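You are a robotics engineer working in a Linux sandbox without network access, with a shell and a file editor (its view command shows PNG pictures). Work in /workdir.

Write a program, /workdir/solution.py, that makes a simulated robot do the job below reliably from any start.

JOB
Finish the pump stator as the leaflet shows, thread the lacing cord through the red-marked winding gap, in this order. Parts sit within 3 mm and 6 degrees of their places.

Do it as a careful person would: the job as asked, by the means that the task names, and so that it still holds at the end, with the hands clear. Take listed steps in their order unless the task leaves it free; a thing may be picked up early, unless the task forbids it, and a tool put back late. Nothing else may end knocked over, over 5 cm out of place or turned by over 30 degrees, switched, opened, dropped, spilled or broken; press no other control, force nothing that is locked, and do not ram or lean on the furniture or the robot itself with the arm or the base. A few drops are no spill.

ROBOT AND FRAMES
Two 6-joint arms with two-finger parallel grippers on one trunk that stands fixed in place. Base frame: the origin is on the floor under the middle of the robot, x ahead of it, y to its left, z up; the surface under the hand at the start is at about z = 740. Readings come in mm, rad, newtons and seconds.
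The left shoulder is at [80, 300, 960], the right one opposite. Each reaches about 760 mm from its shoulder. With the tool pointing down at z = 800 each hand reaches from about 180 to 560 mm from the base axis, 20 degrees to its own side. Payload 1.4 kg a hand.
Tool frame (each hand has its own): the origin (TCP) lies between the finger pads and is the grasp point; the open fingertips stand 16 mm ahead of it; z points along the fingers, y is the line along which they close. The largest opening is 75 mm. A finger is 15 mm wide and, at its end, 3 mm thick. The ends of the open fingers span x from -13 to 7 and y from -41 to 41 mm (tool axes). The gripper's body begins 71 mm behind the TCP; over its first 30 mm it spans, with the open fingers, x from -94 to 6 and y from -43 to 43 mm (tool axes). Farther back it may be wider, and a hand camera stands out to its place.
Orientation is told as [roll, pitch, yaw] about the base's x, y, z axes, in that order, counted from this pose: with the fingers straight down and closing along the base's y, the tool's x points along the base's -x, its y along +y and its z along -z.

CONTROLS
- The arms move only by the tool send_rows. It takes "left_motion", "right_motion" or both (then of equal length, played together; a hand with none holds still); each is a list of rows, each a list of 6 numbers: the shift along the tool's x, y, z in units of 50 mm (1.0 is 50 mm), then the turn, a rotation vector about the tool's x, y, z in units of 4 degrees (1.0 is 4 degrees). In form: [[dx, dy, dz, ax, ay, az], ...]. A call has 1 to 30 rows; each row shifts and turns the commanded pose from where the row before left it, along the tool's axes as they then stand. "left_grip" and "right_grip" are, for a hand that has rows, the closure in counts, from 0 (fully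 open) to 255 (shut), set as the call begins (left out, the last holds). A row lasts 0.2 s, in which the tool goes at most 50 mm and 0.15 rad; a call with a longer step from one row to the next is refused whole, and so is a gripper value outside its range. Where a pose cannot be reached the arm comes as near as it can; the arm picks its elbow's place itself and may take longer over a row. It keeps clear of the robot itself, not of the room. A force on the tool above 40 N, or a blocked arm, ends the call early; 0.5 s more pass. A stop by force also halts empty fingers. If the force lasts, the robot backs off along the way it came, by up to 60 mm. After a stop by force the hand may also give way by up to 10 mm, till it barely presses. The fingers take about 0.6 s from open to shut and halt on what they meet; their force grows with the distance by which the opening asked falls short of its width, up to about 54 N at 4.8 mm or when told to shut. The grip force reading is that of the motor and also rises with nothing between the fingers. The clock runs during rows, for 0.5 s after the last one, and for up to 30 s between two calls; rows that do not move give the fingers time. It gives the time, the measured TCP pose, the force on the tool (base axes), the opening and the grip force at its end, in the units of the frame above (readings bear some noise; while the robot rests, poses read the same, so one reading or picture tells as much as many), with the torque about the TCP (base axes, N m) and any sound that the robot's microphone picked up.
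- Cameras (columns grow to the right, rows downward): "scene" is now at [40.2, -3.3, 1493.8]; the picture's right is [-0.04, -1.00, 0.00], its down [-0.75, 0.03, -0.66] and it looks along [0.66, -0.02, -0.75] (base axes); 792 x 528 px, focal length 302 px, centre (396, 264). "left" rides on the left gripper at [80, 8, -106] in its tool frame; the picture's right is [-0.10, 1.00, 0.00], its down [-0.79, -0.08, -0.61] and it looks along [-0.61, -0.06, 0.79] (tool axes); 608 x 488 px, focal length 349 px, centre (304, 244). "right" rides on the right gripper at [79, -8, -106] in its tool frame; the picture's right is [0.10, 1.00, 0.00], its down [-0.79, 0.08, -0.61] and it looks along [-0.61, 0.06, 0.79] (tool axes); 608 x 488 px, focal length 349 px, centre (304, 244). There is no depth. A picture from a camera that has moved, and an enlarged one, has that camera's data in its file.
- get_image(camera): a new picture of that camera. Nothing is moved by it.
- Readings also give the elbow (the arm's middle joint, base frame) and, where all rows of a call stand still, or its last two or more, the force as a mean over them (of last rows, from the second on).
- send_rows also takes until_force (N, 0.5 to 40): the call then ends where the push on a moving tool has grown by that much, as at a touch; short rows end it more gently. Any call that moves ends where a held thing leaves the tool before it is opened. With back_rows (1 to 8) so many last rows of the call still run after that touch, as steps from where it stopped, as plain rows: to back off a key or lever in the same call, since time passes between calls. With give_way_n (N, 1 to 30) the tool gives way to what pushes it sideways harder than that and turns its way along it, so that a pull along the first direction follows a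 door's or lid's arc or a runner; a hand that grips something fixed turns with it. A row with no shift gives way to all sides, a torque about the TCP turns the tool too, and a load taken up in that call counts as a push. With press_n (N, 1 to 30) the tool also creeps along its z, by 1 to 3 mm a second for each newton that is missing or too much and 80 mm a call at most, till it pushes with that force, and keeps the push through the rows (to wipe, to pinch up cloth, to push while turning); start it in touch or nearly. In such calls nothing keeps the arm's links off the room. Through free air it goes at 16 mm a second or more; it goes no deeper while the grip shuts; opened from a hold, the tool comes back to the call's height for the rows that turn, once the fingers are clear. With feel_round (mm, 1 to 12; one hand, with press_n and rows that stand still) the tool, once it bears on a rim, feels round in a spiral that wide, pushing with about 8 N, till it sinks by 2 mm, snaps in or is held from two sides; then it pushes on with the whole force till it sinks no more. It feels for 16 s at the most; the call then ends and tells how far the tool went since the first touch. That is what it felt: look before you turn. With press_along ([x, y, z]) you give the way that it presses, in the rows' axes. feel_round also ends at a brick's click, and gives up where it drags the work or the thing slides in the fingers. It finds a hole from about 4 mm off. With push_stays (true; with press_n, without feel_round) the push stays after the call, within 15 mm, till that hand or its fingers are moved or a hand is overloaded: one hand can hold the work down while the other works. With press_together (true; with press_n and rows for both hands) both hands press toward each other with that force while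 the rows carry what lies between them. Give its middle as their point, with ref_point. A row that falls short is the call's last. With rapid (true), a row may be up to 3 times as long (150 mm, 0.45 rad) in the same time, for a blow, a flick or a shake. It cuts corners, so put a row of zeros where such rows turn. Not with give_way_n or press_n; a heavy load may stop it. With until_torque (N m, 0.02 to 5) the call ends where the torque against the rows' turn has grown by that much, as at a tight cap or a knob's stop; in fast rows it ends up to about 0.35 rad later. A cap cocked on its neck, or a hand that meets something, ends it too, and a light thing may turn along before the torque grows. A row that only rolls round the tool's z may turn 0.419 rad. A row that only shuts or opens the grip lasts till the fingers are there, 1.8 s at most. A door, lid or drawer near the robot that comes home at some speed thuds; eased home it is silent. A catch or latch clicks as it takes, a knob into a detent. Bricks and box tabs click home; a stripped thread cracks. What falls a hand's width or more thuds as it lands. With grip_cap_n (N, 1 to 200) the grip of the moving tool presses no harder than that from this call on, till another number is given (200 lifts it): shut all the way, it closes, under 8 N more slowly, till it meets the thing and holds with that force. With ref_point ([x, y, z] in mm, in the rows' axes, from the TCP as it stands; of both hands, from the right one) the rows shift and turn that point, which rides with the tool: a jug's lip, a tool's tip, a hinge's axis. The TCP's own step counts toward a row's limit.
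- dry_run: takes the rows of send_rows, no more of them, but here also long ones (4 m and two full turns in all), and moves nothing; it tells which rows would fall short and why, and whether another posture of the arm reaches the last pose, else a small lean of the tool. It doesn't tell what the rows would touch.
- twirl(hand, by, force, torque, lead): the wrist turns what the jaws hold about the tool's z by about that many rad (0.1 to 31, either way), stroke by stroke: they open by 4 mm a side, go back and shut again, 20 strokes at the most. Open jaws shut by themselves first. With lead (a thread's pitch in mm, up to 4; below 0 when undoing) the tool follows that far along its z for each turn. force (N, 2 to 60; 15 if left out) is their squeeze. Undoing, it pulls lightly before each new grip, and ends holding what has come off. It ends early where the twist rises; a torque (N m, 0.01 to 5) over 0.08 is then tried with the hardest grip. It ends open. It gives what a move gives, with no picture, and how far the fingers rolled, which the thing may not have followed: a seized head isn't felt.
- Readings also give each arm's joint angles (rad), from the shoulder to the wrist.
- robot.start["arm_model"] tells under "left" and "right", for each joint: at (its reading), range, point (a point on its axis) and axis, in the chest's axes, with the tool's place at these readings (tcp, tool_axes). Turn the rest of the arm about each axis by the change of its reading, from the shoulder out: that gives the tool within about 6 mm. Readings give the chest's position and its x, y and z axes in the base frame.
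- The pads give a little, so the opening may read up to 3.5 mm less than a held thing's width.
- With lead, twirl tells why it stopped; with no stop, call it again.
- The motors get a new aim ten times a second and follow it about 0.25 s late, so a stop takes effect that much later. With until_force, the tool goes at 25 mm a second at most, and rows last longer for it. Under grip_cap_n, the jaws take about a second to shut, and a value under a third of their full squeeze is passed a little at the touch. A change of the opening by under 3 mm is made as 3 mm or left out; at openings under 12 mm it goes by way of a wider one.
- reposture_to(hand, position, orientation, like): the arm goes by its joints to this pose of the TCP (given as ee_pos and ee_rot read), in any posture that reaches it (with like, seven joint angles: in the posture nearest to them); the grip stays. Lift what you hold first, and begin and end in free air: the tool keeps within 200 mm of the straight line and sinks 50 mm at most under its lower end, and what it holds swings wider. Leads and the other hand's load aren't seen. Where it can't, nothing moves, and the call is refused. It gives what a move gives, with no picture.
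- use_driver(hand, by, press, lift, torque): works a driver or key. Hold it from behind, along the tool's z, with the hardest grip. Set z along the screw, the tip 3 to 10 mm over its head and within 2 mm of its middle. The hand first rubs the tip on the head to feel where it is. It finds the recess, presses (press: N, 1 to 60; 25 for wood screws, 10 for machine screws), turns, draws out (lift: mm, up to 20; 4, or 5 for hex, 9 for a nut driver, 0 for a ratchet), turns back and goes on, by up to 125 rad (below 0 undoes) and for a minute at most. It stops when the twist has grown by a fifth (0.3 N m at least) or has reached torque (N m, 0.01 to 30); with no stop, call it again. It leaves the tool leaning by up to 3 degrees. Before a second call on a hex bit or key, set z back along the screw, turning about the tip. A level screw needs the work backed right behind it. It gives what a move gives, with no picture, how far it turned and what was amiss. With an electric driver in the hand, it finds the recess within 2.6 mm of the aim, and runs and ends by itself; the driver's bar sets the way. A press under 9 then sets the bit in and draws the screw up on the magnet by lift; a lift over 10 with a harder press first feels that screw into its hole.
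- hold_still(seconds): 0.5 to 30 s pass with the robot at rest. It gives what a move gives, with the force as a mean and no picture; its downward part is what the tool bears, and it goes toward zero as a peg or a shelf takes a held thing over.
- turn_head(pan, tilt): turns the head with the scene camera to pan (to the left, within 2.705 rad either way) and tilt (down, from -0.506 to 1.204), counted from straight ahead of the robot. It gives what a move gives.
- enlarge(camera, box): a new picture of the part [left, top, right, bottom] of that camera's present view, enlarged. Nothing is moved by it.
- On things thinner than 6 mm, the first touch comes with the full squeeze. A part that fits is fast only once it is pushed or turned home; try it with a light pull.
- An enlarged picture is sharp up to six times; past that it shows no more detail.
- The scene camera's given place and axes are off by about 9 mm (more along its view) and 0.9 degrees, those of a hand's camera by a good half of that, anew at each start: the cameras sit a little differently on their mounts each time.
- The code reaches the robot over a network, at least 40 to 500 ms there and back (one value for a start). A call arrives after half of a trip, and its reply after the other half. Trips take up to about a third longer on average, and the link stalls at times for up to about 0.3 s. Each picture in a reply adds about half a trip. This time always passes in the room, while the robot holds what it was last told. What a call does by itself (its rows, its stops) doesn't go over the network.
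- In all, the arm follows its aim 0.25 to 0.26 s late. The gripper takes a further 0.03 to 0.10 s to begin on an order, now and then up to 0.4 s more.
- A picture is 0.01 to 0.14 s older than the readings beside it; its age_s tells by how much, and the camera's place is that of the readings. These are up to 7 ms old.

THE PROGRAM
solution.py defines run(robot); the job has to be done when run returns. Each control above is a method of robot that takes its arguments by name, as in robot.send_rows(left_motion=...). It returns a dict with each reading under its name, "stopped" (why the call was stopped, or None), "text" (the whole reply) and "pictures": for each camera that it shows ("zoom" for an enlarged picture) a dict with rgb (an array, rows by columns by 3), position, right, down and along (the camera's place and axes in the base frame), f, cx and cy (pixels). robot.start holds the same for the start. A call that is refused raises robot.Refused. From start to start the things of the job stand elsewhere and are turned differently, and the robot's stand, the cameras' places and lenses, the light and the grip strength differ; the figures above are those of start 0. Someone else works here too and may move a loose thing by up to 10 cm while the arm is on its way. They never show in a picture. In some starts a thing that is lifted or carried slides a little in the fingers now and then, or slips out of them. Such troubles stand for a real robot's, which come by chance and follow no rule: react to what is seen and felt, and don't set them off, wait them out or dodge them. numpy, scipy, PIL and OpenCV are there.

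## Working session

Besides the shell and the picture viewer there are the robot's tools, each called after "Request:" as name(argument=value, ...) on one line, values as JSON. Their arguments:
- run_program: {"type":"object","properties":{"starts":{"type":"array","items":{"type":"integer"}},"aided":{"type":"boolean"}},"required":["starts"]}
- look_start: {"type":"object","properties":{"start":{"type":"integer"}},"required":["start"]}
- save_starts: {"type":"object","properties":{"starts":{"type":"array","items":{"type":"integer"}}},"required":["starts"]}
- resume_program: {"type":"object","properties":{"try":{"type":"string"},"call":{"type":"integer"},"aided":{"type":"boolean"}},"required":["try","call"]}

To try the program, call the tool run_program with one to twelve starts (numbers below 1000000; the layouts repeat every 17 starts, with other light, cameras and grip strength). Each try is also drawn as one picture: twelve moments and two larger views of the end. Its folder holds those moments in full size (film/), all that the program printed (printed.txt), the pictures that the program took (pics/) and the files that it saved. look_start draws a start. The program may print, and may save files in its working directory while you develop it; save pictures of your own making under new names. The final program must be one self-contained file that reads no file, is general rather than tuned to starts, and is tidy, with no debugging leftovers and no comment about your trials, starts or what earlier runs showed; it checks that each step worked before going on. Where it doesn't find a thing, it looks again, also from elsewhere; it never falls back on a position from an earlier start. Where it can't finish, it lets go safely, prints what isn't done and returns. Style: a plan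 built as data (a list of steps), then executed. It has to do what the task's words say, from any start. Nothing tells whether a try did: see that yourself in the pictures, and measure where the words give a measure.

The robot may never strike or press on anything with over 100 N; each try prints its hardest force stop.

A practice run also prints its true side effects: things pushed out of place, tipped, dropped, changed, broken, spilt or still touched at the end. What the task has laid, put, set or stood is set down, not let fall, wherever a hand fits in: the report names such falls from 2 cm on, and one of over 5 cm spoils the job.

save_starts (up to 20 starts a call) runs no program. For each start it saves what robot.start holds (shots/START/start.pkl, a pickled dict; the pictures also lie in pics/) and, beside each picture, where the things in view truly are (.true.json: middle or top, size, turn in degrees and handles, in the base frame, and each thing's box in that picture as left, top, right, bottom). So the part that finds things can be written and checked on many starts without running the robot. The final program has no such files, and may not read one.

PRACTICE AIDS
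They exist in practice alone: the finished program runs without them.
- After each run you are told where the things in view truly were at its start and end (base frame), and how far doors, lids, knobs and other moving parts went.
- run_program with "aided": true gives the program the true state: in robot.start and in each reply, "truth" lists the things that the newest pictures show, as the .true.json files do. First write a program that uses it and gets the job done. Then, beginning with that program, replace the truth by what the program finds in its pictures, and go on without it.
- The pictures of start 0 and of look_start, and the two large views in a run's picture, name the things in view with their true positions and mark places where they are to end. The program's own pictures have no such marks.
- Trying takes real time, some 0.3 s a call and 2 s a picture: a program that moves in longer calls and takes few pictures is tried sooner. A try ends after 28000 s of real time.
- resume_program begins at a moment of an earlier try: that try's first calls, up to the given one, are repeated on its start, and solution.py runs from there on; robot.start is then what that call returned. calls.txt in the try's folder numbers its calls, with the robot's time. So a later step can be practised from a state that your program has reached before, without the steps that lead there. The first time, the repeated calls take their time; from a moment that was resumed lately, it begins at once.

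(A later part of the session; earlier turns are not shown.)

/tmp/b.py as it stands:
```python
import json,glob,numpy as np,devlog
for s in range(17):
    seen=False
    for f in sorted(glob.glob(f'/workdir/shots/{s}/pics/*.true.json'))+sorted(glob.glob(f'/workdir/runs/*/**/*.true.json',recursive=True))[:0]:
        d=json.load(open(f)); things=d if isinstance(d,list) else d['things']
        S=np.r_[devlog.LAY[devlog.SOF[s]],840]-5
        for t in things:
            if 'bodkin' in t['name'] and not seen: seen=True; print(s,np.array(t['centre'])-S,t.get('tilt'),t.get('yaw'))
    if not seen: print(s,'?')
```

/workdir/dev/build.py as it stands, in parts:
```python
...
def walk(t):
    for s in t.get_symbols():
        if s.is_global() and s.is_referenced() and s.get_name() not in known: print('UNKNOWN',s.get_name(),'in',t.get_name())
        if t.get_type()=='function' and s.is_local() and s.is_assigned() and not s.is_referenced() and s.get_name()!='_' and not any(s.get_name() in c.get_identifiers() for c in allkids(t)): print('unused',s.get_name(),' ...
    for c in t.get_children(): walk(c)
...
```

```bash
cd /workdir; sed -n 2080,2610p solution.py
```

```text
    def floor(self, points):
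        """The height of the lowest among the tops that lie under these points."""
        tops = [np.where((np.abs(points - middle) < half)[:, :2].all(1), middle[2] + half[2], BENCH) for middle, half in self.boxes]
        return np.max(tops, 0).min()

    def trace_cord(self, arm, part):
        """Look down on the cord that leaves a lying part; gives frames along it, 2 mm apart."""
        points = np.vstack([part.tail + level_ring((42, 42), 22), part.T[:3, 3] + Z * 22])
        self.travel(arm, self.vantage(arm, points, part, self.nearness(arm), (74, 86), (190, 260)))
        view = self.photo(arm, points.mean(0), part.LENGTH + 110)
        self.sight_rests(view, True)
        seen = locate(part, [self.screen(view, part)], part.T, spread(3, 1.5), 12).T
        frames = [shift(Z * (self.floor(apply(T, level_ring((7, 6), 0))) - BENCH)) @ T for T in part.cord(view, seen)]
        return frames

    def trail(self, part, cord):
        """The way of fingertips that hang a part from this length of cord and lay it down with the cord nearly taut."""
        hang = part.LENGTH + cord
        arch = [apply(turn(Y, angle), Z * (hang - 6)) for angle in (6, 28, 50)]
        return [part.centre + Z * (hang + 20), *apply(self.LANDING, [Z * (hang + 20), *arch, (hang - cord / 2, 0, cord / 2 + 5)])]

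    def hoisting(self, part):
        """An arm, its opening, and the poses of its tool that go astride the part's cord, lift it, and trail it down in the open."""
        nearest = self.nearest(part.centre)
        for arm in (nearest, nearest.partner):
            frames = list(enumerate(self.trace_cord(arm, part)))[self.chance.integers(6, 14):]
            for opening, (k, frame), heading, tilt in itertools.product((24, 18, 12), frames, (0, 180, 20, 200, -20, 160), (8, 20, 35)):
                tool, upright = (frame @ tool_axes(heading, lean) @ shift(1 - Gripper.FRONT, 0, -Gripper.TIP) for lean in (tilt, 0))
                stroke = np.array([shift(Z * height) @ tool for height in (45, 0, 20)]
                                  + [shift(stop - frame[:3, 3]) @ upright for stop in self.trail(part, 2 * k)])
                if arm.spare(stroke).min() > 12 and all(self.room_at(arm, T, 1.4 * opening, part) > 0.5 for T in stroke):
                    return arm, opening, stroke
        raise Trouble(f"no finger reaches the {part.NAME}")

    def hoist(self, part):
        """Pinch the cord of a part that no grip fits round, and carry the part into the open by it."""
        part.misses = 0
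        arm, opening, (above, astride, *onward) = self.hoisting(part)
        self.travel(arm, arm.joints_for(above), opening)
        self.settle(arm, shift(Z * 25) @ astride, 2)
        self.lead(arm, HERE, shift(-Z * 8) @ astride, -Z, 4)
        arm.rest(14, opening=0, grip_cap_n=5)
        part.T, part.lost = shift(apply(self.LANDING, X * part.LENGTH / 2) - part.centre) @ part.T, True
        for tool in onward:
            if not arm.glide(tool, 5):
                break
        arm.rest(4, opening=opening)
        arm.glide(shift(Z * 50) @ arm.aim)


# ---------------------------------------------------------------- putting parts in


class Fitter(Hands):
    def post(self, arm, tools, points, part, stay=True):
        """Send the other hand's camera to where it sees these points from the side while the arm's tool takes these poses."""
        watcher = arm.partner
        own = unit(points.mean(0) - (tools[0] @ arm.mount)[:3, 3])
        near = watcher.joints + self.chance.normal(0, 0.5 * (not stay), 6)

        def cost(sights, postures):
            return np.abs(postures - near).max(1) + 10 * np.maximum(np.abs(sights @ own) - 0.5, 0)

        others = [arm.joints_for(tool) for tool in tools] + [arm.joints]
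        try:
            self.travel(watcher, self.vantage(watcher, points, part, cost, (15, 60), (220, 320), others, stay), insist=False)
        except Unreachable:
            self.park(watcher)
        else:
            if not watcher.trimmed:
                self.sight_stator(self.photo(watcher, Z * 25, 200), 12)

    def watch(self, arm, point, span, part):
        """A picture of a part from an arm's camera that the stator has set right, or None."""
        local = apply(inv(arm.camera), point)
        if not (arm.trimmed and local[2] < 510 and (np.abs(local[:2]) < local[2] * arm.lens[1] / arm.lens[0] / 2).all()):
            return None
        view = self.photo(arm, point, span)
        self.sight_stator(view)
        return self.screen(view, part)

    def measure(self, arm, seat, span=125):
        """Set the held part's pose right by pictures of it with the stator; True if the other hand's camera bears it out."""
        part = arm.held
        part.T = arm.tool @ arm.in_hand
        point = (part.centre + seat.over(seat.T, seat.STROKE)[:3, 3]) / 2
        own = self.photo(arm, point, span)
        placed = self.sight_stator(own, 4 if arm.trimmed else 16)
        part.T = arm.tool @ arm.in_hand
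        lever, snug = leverage(HERE, part.T[:3, 3]), self.slack(arm, self.SNUG)
        placed = self.DRIFT * (2 if arm.trimmed else 12) if placed is None else 4 * lever @ placed @ lever.T + self.DRIFT / 4
        view = self.watch(arm.partner, point, span, part)
        held = self.fit_held(arm, own, not view or locate(part, [view], part.T, placed + 4 * snug).share < 0.7)
        in_the_open = seat.offset(part.T)[0] > seat.STROKE + 8
        return bool(view) and self.compare(arm, view, placed, 4 * (held.covariance if held.count > 35 else snug), in_the_open)

    def compare(self, arm, view, placed, held, in_the_open):
        """Correct the hand's place and the part's place in it, with these covariances, if the other hand's picture shows it."""
        part = arm.held
        fit, slack = locate(part, [view], part.T, placed + held, 3), self.slack(arm, self.SLID)
        if fit.share < 0.75 and in_the_open:
            other = locate(part, [view], part.T, placed + slack, 12)
            if other.share > 0.8 and other.merit > fit.merit + 0.2:
                fit, held = other, slack
        miss = twist_to(part.T, fit.T)
        if fit.share <= 0.6 or fit.count < 20:
            return False
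        arm.trim(nudged(part.T, placed @ np.linalg.solve(placed + held, miss)) @ inv(part.T))
        arm.in_hand, part.T = inv(arm.tool) @ fit.T, fit.T
        if held is slack and (np.array(apart(arm.expected, arm.in_hand)) > (3, 5)).any():
            arm.keep(part, Hold(inv(arm.in_hand), arm.hold.width))
        return True

    def enter(self, arm, seat, chain, sure):
        """Line the held part up with the seat's mouth and lead it in; True if the pictures show it inside.

        One camera leaves the distance in doubt, so both have to see it at the mouth unless sure is given.
        """
        def lead(lift):
            self.lead(arm, arm.in_hand, seat.over(chain.way, lift), -seat.out, 3, seat.FORCE)

        self.measure(arm, seat)
        lead(seat.STROKE + 4)
        for _ in range(6):
            sure = self.measure(arm, seat) or sure
            lift, miss = seat.offset(arm.held.T)
            if np.linalg.norm(miss) < seat.PLAY:
                break
            arm.glide(shift(-0.8 * miss) @ seat.over(arm.aim, max(seat.STROKE + 5 - lift, 0)))
        if not sure:
            return False
        depth, arm.expected = min(seat.ENTRY, seat.STROKE - chain.lift), arm.in_hand
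        lead(seat.STROKE - depth)
        self.measure(arm, seat)
        lift, miss = seat.offset(arm.held.T)
        if lift > seat.STROKE - depth / 2 or np.linalg.norm(miss) > seat.ASTRAY:
            return False
        self.lead(arm, arm.in_hand, seat.over(chain.way, chain.lift), -seat.out, 7, seat.FORCE + 2.5, 0.2)
        self.measure(arm, seat)
        seat.released = max(seat.offset(arm.held.T)[0], 0)
        return seat.released < min(seat.STROKE - 0.7 * depth, seat.DROP + 4)

    def insert(self, chain, seat):
        """Put the held part into its seat and let go; False if it has slid so that it needs another hold."""
        arm, hold = chain.links[0]
        part = arm.held
        tools = [seat.over(chain.way, lift) @ hold.T for lift in (seat.STROKE, chain.lift, seat.STROKE + self.APPROACH)]
        self.travel(arm, arm.joints_for(tools[-1]))
        points = np.vstack([apply(seat.over(chain.way, seat.STROKE + 4), part.spine(0, part.LENGTH * 0.6)),
                            apply(seat.T, part.spine(*part.SHOWN))])
        for attempt in range(8):
            self.post(arm, tools, points, part, attempt % 2 == 0)
            self.measure(arm, seat, 200)
            if arm.hold is not hold:
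                return False
            self.lead(arm, arm.in_hand, seat.over(chain.way, seat.STROKE + self.HOVER), -seat.out, 14, 8)
            seat.part, seat.arm, part.seated = part, arm, True
            if self.enter(arm, seat, chain, attempt > 1):
                arm.let_go(5)
                arm.glide(seat.over(arm.aim, seat.RETREAT), 6)
                return True
            part.seated, seat.released = False, np.inf
            arm.glide(seat.over(arm.aim, seat.STROKE + 25 - min(seat.offset(part.T)[0], seat.STROKE - seat.ENTRY)), 5)
            arm.keep(part, arm.hold)
        raise Trouble(f"the {part.NAME} would not go in")

    def look_across(self, arm, seat):
        """Take a camera to where it sees a seat across the bore."""
        way = apply(turn(Z, self.chance.uniform(-25, 25)), unit(seat.T[:3, 3] * (1, 1, 0)))
        points = apply(seat.T, seat.part.spine(*seat.part.SHOWN))
        with contextlib.suppress(Unreachable):
            self.travel(arm, self.vantage(arm, points, seat.part, lambda sights, _: -sights @ way, (25, 50), (170, 260),
                                          [arm.partner.joints]), insist=False)
            self.sight_stator(self.photo(arm, Z * 25, 200), 12)

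    def examine(self, seat, lookers):
        """Find how the part has come to rest in its seat; where it doesn't show, these arms look from elsewhere in turn."""
        part = seat.part
        point = apply(seat.T, Z * np.mean(part.SHOWN))
        for looker in (None, *lookers):
            if looker:
                self.look_across(looker, seat)
            views = [self.watch(arm, point, 130, part) for arm in self.arms]
            T = seat.find([view for view in views if view])
            if T is not None:
                part.T, part.seated, part.lost = T, True, False
                return
        part.seated = False
        raise Lost(part)

    def touching(self, arm, tool, way, part, T):
        """Where the shut fingers, coming along this way toward a tool pose, first touch a part that stands at T."""
        balls, tool = arm.gripper.balls(0), shift(-way * 20) @ tool
        for _ in range(12):
            gap = min((part.distance(apply(inv(T) @ tool, balls[:, :3])) - balls[:, 3]).min(),
                      arm.gripper.distance(apply(inv(tool) @ T, part.spots), 0).min())
            if gap < 0.2:
                break
            tool = shift(way * gap) @ tool
        return tool

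    def fingering(self, part, way, points, goal):
        """An arm and the two ends of a stroke of its shut fingers that pushes the part to the goal, near one of the points."""
        tools = []
        for heading, tilt, roll in itertools.product(range(0, 360, 15), range(0, 80, 8), range(-90, 91, 30)):
            axes = tool_axes(heading, tilt) @ turn(Z, roll)
            corners = apply(axes, Gripper.SHUT_TIP)
            leading = corners @ (way - Z / 2)
            tools += [shift(point - corners[leading > leading.max() - 2].mean(0)) @ axes for point in points]
        tools, options = np.array(tools), []
        for arm in self.arms:
            spares = np.min([arm.spare(shift(by) @ tools) for by in (Z * 35 - way * 5, way * 10)], 0)
            for k in self.chance.permutation(np.flatnonzero(spares > 6))[:200]:
                if self.room_at(arm, tools[k], 0, part) > 0.5:
                    first = shift(-way * 5) @ self.touching(arm, tools[k], way, part, part.T)
                    last = self.touching(arm, tools[k], way, part, goal)
                    gap = min(self.room_at(arm, T, 0, part) for T in (shift(Z * 35) @ first, first, last))
                    spare = min(spares[k], arm.spare(last))
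                    if gap > 0.5 and spare > 4:
                        cost = scarce(gap, 5, 16) + scarce(spare, 45, 60) + apart(first, tools[k])[0] / 2 + 3 * first[2, 2]
                        options.append((cost, len(options), arm, first, last))
        if not options:
            raise Trouble(f"no finger reaches the {part.NAME}")
        return min(options)[2:]

    def nudge(self, seat, way, points, goal):
        """Push a seated part along this way, near one of these points, with the shut fingertips till it would stand at the goal."""
        part = seat.part
        arm, first, last = self.fingering(part, way, points, goal)
        above = shift(Z * 35) @ first
        self.travel(arm, arm.joints_for(above), 0)
        self.post(arm, [first, last, above], self.exposed(part), part)
        for height in (35, 12, 0):
            self.settle(arm, shift(Z * height) @ first, 2.5 if height else 1.5)
            self.sight_stator(self.photo(arm, part.centre, 160), 12)
        self.lead(arm, HERE, last, way, 3, 8)
        arm.glide(shift(-way * 6) @ arm.aim, 3)
        arm.glide(shift(Z * 40) @ arm.aim, 6)

    def plan_for(self, seat):
        """The chain for the part in the hand, or for the handiest one; a hemmed-in part is first brought into the open."""
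        holder = self.holder
        parts = [part for part in self.parts if isinstance(part, seat.kind) and (not part.seated or holder and holder.held is part)]
        for moves in range(5):
            if all(part.lost for part in parts):
                self.find(parts[0])
            known = [part for part in parts if not part.lost]
            chain = self.chain(seat, known, holder)
            part = chain.part if chain else known[0]
            lying = not (holder or part.racked or moves == 4)
            if lying and isinstance(part, Bodkin) and (not chain or part.misses > 1):
                self.hoist(part)
            elif lying and chain and len(chain.links) > 1 and self.way_out(part) is not None:
                self.carry_out(chain, self.way_out(part))
            else:
                break
        if not chain:
            raise Trouble("no grip takes it there")
        return chain

    def place(self, seat):
        for _ in range(12):
            chain = self.plan_for(seat)
            if not chain.links[0][0].held:
                self.pick(chain)
            elif len(chain.links) > 1:
                self.hand_over(chain)
            elif self.insert(chain, seat):
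                return
        raise Trouble("it keeps sliding in the fingers")

    def fit(self, seat):
        """Put a part into its seat and see that it sits right; one that was lost there is looked for there once more."""
        if seat.part and seat.part.lost and not self.holder:
            with contextlib.suppress(Lost):
                self.examine(seat, (seat.arm, seat.arm.partner))
        for _ in range(6):
            if self.holder or not (seat.part and seat.part.seated):
                self.place(seat)
            self.examine(seat, (seat.arm.partner, seat.arm) * 2)
            push = seat.remedy(seat.part)
            if not push:
                return
            self.nudge(seat, *push)
        raise Trouble("it won't sit right")


# ---------------------------------------------------------------- threading the cord


def bodkin_pose(tail, yaw, pitch):
    """The bodkin with its tail here, turned from the gap's line by yaw and its point raised by pitch."""
    return shift(tail) @ turn(Z, Stator.GAP + yaw) @ turn(Y, 90 + pitch) @ shift(-Z * Bodkin.LENGTH)


class Lacer(Fitter):
    PULL = 22.0
    PUSHER = shift(Gripper.BACK[1][-1], 0, Gripper.TIP) @ inv(tool_axes(0, 54))
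    WIDE, NARROW = 18.0, 8.0

    def push_on(self, seat):
        """Close the fingers loosely round the cord, and push the bodkin in by its tail as far as the stack's rim lets them."""
        arm, part = seat.arm, seat.part
        # The push begins low, with the fingers' upright edge, as their sloping end would lever the tail down over the rim.
        goal = station(Stator.GAP, Stator.OUTSIDE - 3.5, 3) @ turn(Z, 180)
        behind = (part.tail + 3 * seat.out - goal[:3, 3]) * (1, 1, 0)
        start = shift(behind - Z * (behind @ seat.out) / 3) @ goal @ inv(self.PUSHER)
        if apart(arm.tool, start)[0] > 25:
            self.travel(arm, arm.joints_for(shift(Z * 20 + seat.out * 12) @ start), 16)
            self.sight_stator(self.photo(arm, part.tail, 150), 12)
        self.settle(arm, seat.over(start, 11), 2)
        self.lead(arm, HERE, start, -seat.out, 3, seat.FORCE)
        arm.rest(4, opening=2.6)
        self.lead(arm, self.PUSHER, goal, unit(Z / 3 - seat.out), 4, seat.FORCE, 0.4, 7)
        arm.rest(4, opening=12)
        arm.glide(seat.over(arm.aim, 8), 5, 0)
        arm.glide(shift(Z * 35 + seat.out * 12) @ arm.aim, 8, 0)

    def bore_poses(self, seat):
        """The tool's poses in the bore, as near the gap as its fingers get when they are wide and when they are narrow."""
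        arm = seat.arm
        for tilt in range(22, 48, 2):
            tools = [station(Stator.GAP, radius, -3) @ tool_axes(180, tilt) @ shift(-Gripper.FRONT, 0, -Gripper.TIP)
                     for radius in range(29, 8, -1)]
            poses = [next((tool for tool in tools if self.room_at(arm, tool, opening, seat.part) > gap), None)
                     for opening, gap in ((self.WIDE, 1.2), (self.NARROW, -1.0))]
            if poses[0] is not None and arm.spare(poses[0]) > 8:
                return poses
        raise Trouble("the bodkin's point can't be reached")

    def look_over(self, seat, tool):
        """From over the ring, find how far the bodkin still stands out of the gap; a point that is off its line is pushed back."""
        arm = seat.arm
        for _ in range(5):
            self.travel(arm, arm.joints_for(shift(Z * 55 + seat.out * 40) @ tool), self.WIDE)
            self.sight_stator(self.photo(arm, Z * 15 + seat.out * 25, 170), 12)
            self.examine(seat, [arm.partner] * 3)
            push = seat.remedy(seat.part)
            if not push:
                return seat.offset(seat.part.T)[0]
            self.nudge(seat, *push)
        raise Trouble("the bodkin's point stays off the gap's line")

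    def straddle(self, seat, wide, narrow):
        """Lower the fingers into the bore on both sides of the bodkin's point; False if they bear on something."""
        arm = seat.arm
        self.settle(arm, shift(Z * 3) @ wide @ shift(-Z * 18), 2.5)
        self.sight_stator(self.photo(arm, Z * 15 + seat.out * 25, 150), 4)
        self.lead(arm, HERE, wide, wide[:3, 2], 4, seat.FORCE)
        return apart(arm.tool, wide)[0] < 6 and arm.rest(3, opening=self.NARROW) and arm.glide(narrow @ inv(arm.tool) @ arm.aim, 2)

    def take_point(self, seat, wide, narrow):
        """Grip the bodkin behind its taper, where it stands out into the bore."""
        arm, part = seat.arm, seat.part
        above = shift(Z * 52 + seat.out * 22) @ wide
        if arm.glide(above, pause=0) and self.straddle(seat, wide, narrow):
            arm.rest(4, opening=0)
            if arm.opening > 1.2:
                part.T = shift(-Z * 5) @ seat.over(seat.T, seat.offset(part.T)[0])
                arm.keep(part, Hold(inv(part.T) @ arm.tool, arm.opening + 1.5))
                return True
            arm.rest(3, opening=self.NARROW)
        arm.glide(above, 8)
        return False

    def change_ends(self, seat):
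        """Bring the bodkin, let go in the gap, into the fingers by its point."""
        wide, narrow = self.bore_poses(seat)
        edge = apply(narrow, (Gripper.FRONT, 0, Gripper.TIP - 5)) @ seat.out
        tools = [seat.arm.tool, wide, shift(Z * 55 + seat.out * 40) @ wide]
        self.post(seat.arm, tools, apply(seat.T, seat.part.spine(*seat.part.SHOWN)), seat.part)
        for attempt in range(6):
            self.push_on(seat)
            bite = edge - (Stator.OUTSIDE - Bodkin.LENGTH + self.look_over(seat, wide))
            if bite > 11 - 2 * attempt:
                if self.take_point(seat, wide, narrow):
                    return
                self.look_over(seat, wide)
        raise Trouble("the fingers keep missing the bodkin's point")

    def pull(self, arm, goal):
        """Take the held bodkin to this pose, making up for what the arm trails by."""
        if not arm.held:
            raise Trouble("the bodkin has slipped from the fingers")
        if not arm.glide(shift(np.clip(arm.lag, -6, 6)) @ goal @ inv(arm.in_hand), 4.5, until_force=self.PULL):
            raise Trouble(f"the cord would not run: {arm.stopped}")
        arm.held.T = arm.tool @ arm.in_hand

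    def resting_way(self, arm):
        """The held bodkin's way down to a free spot, on the side away from the separators and past the gap if it can be."""
        out, options = station(Stator.GAP)[:3, 0], []
        for angle, radius, yaw in itertools.product(range(150, 240, 10), range(110, 170, 10), range(-45, 76, 15)):
            tail = station(angle, radius, BENCH + 2)[:3, 3]
            way = np.array([bodkin_pose(tail + Z * height, yaw, pitch) for height, pitch in ((215, 20), (120, 14), (60, 8), (18, 4))])
            if arm.spare(way @ inv(arm.in_hand)).min() > 15:
                options.append((max(tail @ out, 45) + radius + abs(yaw) / 5, len(options), way))
        for _, _, way in sorted(options):
            if all(self.clearance(arm, joints) > 12 for joints in arm.joints_for(way @ inv(arm.in_hand))):
                return way
        raise Trouble("there is no place to lay the bodkin")

    def draw_out(self, seat):
        """Take the bodkin by its point and draw it into the bore, raising the point as the tail comes clear of the ring."""
        if not seat.part.seated:
            self.fit(seat)
        if not seat.arm.held:
            self.change_ends(seat)
        self.park(seat.arm.partner)
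        for radius, height, pitch in ((58, 6, 5), (44, 8, 14), (26, 9, 24)):
            if seat.part.tail @ seat.out > radius:
                self.pull(seat.arm, bodkin_pose(seat.out * radius + Z * height, 0, pitch))
        if seat.part.tail @ seat.out > Stator.BORE - 5:
            raise Trouble("the bodkin sticks in the gap")
        seat.part.seated = False

    def draw_through(self, seat):
        """Lift the bodkin out of the bore, and on till the cord's slack has come through the gap."""
        arm = seat.arm
        tops = [bodkin_pose(seat.out * radius + Z * 200, 0, pitch) for radius in (70, 35) for pitch in (30, 20, 40)]
        if seat.part.tail[2] < 40:
            self.pull(arm, bodkin_pose(seat.out * 26 + Z * 50, 0, 26))
        self.pull(arm, max(tops, key=lambda top: min(arm.spare(top @ inv(arm.in_hand)), 30)))

    def lay_down(self, seat):
        arm = seat.arm
        if arm.held:
            for goal in self.resting_way(arm):
                self.pull(arm, goal)
            self.lead(arm, arm.in_hand, shift(-Z * 26) @ goal, -Z, 3)
            seat.part.T = shift(-Z * 18) @ goal
            self.back_off(arm, 20)


# ---------------------------------------------------------------- the job


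class Job(Lacer):
    KIT = {BlueSleeve: 1, YellowSleeve: 1, RedSleeve: 1, Separator: 3, Wedge: 6}
    TRIES = 6

    def find_cameras(self):
        """Raise the arms out of the head's view, and find each hand's camera on its mount."""
        for arm in self.arms:
            found = self.find_mount(arm)
            arm.follow(arm.swing(arm.told, self.parked(arm)))
            for roll in (0, 0.5, -0.5, 1, -1):
                if not found:
                    rolled = self.parked(arm) + (0, 0, 0, 0, 0, roll)
                    arm.follow(arm.swing(arm.told, rolled) + [rolled] * 2)
                    found = self.find_mount(arm)
            if not found:
                raise Trouble(f"the {arm.name} camera can't make out its fingers")

    def face_stator(self):
        if not self.find_stator():
            for pan, tilt in itertools.product((0, 0.35, -0.35), (0.85, 0.65)):
                self.robot.turn_head(pan=pan, tilt=tilt)
                if self.find_stator():
                    return
            raise Trouble("the stator is not to be seen")

    def find_parts(self):
        self.survey(self.KIT)
        self.parts.append(Bodkin(shift(self.racks[Separator][-3][0] + Z * 14) @ turn(Z, 90) @ Bodkin.lying()))

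    def find_bodkin(self):
        self.find(next(part for part in self.parts if isinstance(part, Bodkin)))

    def clear_hands(self):
        for arm in self.arms:
            self.park(arm)

    def recover(self, trouble):
        """Get the hands free after a step has gone wrong; a part that slipped out at its seat may have gone in."""
        if isinstance(trouble, Lost):
            trouble.part.lost = not trouble.part.seated
            for arm in self.arms:
                if arm.held is trouble.part:
                    arm.held = None
        for arm in self.arms:
            if not (arm.held and isinstance(arm.held, Bodkin) and arm.held.seated):
                self.withdraw(arm)

    def give_up(self, trouble):
        for action in (functools.partial(self.recover, trouble), lambda: self.holder and self.put_away(self.holder), self.clear_hands):
            with contextlib.suppress(Trouble, self.robot.Refused):
                action()

    def attempt(self, step):
        """Carry out a step, anew after each trouble; gives the last trouble if it could not be done."""
        trouble = None
        for _ in range(self.TRIES):
            try:
                if trouble:
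                    self.recover(trouble)
                return step.action(self, *step.arguments)
            except (Trouble, ArithmeticError, LookupError, ValueError, self.robot.Refused) as error:
                trouble = error
        return trouble


Step = collections.namedtuple("Step", "name action arguments", defaults=((),))


def plan(job):
    gap = Gap()
    seats = [*map(Slot, Stator.OPEN_SLOTS[::-1]), *map(Pocket, Stator.POCKETS), *map(Lead, (RedSleeve, YellowSleeve, BlueSleeve))]
    return [Step("finding the hands' cameras", Job.find_cameras),
            Step("finding the stator", Job.face_stator),
            *(Step(f"measuring the {arm.name} arm", Job.calibrate, (arm,)) for arm in job.arms),
            Step("finding the parts", Job.find_parts),
            *(Step(seat.name, Job.fit, (seat,)) for seat in seats),
            Step("finding the bodkin", Job.find_bodkin),
            Step(gap.name, Job.fit, (gap,)),
            Step("drawing the bodkin out of the gap", Job.draw_out, (gap,)),
            Step("drawing the cord through", Job.draw_through, (gap,)),
            Step("laying the bodkin down", Job.lay_down, (gap,)),
            Step("clearing the hands", Job.clear_hands)]


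def run(robot):
    job = Job(robot)
    steps = plan(job)
    for index, step in enumerate(steps):
        trouble = job.attempt(step)
        if trouble:
            job.give_up(trouble)
            print(f"Stopped because {trouble}. Not done: {'; '.join(step.name for step in steps[index:])}.")
            return
    print("The stator is finished and the cord is threaded.")
```

```bash
cd /workdir/dev; grep -n -A9 "def trace_cord" hands.py | tail -5; grep -n -B3 -A1 "return frames$" hands.py; ./py build.py /tmp/b.py | head; ./py - <<'E'
import ast
src=open('/workdir/solution.py').read(); t=ast.parse(src)
for f in ast.walk(t):
    if isinstance(f,ast.FunctionDef):
        st={n.id for n in ast.walk(f) if isinstance(n,ast.Name) and isinstance(n.ctx,ast.Store)}|{a.arg for a in f.args.args}
        ld={n.id for n in ast.walk(f) if isinstance(n,ast.Name) and isinstance(n.ctx,ast.Load)}
        u=st-ld-{'_','self','cls'}
        if u: print(f.name,f.lineno,u)
        b=f.body
        if len(b)>1 and isinstance(b[-1],ast.Return) and isinstance(b[-1].value,ast.Name) and isinstance(b[-2],ast.Assign) and getattr(b[-2].targets[0],'id',None)==b[-1].value.id: print('temp',f.name,f.lineno)
E
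grep -n -i -E "open\(|truth|pickle|json|import os|start [0-9]|print\(" /workdir/solution.py
```

```text
314-        self.sight_rests(view, True)
315-        seen = locate(part, [self.screen(view, part)], part.T, spread(3, 1.5), 12).T
316-        frames = [shift(Z * (self.floor(apply(T, level_ring((7, 6), 0))) - BENCH)) @ T for T in part.cord(view, seen)]
317-        log("cord", view=view, items=[(part, seen)] + [(Rests([(np.zeros(3), np.ones(3) * 1.1)]), T) for T in frames[::3]])
318-        return frames
315-        seen = locate(part, [self.screen(view, part)], part.T, spread(3, 1.5), 12).T
316-        frames = [shift(Z * (self.floor(apply(T, level_ring((7, 6), 0))) - BENCH)) @ T for T in part.cord(view, seen)]
317-        log("cord", view=view, items=[(part, seen)] + [(Rests([(np.zeros(3), np.ones(3) * 1.1)]), T) for T in frames[::3]])
318:        return frames
319-
unused beside in outline
unused reaches in best_fit
unused dx in slopes_of
unused dy in slopes_of
unused toward in edges
unused tail in cord
unused probes in cord
unused y in cord
unused rim in balls
unused middle in balls
favour 603 {'view', 'T'}
edges 874 {'eye'}
temp trace_cord 2086
2608:            print(f"Stopped because {trouble}. Not done: {'; '.join(step.name for step in steps[index:])}.")
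2610:    print("The stator is finished and the cord is threaded.")
```

```bash
cd /workdir/dev; sed -i -e '316s/frames = /return /' -e '317,318d' hands.py; sed -n 310,318p hands.py; ./py build.py /workdir/solution.py | grep -v ^unused; diff bak/final_073.py /workdir/solution.py; cp /workdir/solution.py bak/final_074.py; cp hands.py bak/c22/
```

```text
        """Look down on the cord that leaves a lying part; gives frames along it, 2 mm apart."""
        points = np.vstack([part.tail + level_ring((42, 42), 22), part.T[:3, 3] + Z * 22])
        self.travel(arm, self.vantage(arm, points, part, self.nearness(arm), (74, 86), (190, 260)))
        view = self.photo(arm, points.mean(0), part.LENGTH + 110)
        self.sight_rests(view, True)
        seen = locate(part, [self.screen(view, part)], part.T, spread(3, 1.5), 12).T
        return [shift(Z * (self.floor(apply(T, level_ring((7, 6), 0))) - BENCH)) @ T for T in part.cord(view, seen)]

    def trail(self, part, cord):
never used: []
self.? : []
long lines: [] lines 2609
2093,2094c2093
<         frames = [shift(Z * (self.floor(apply(T, level_ring((7, 6), 0))) - BENCH)) @ T for T in part.cord(view, seen)]
<         return frames
---
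>         return [shift(Z * (self.floor(apply(T, level_ring((7, 6), 0))) - BENCH)) @ T for T in part.cord(view, seen)]
```

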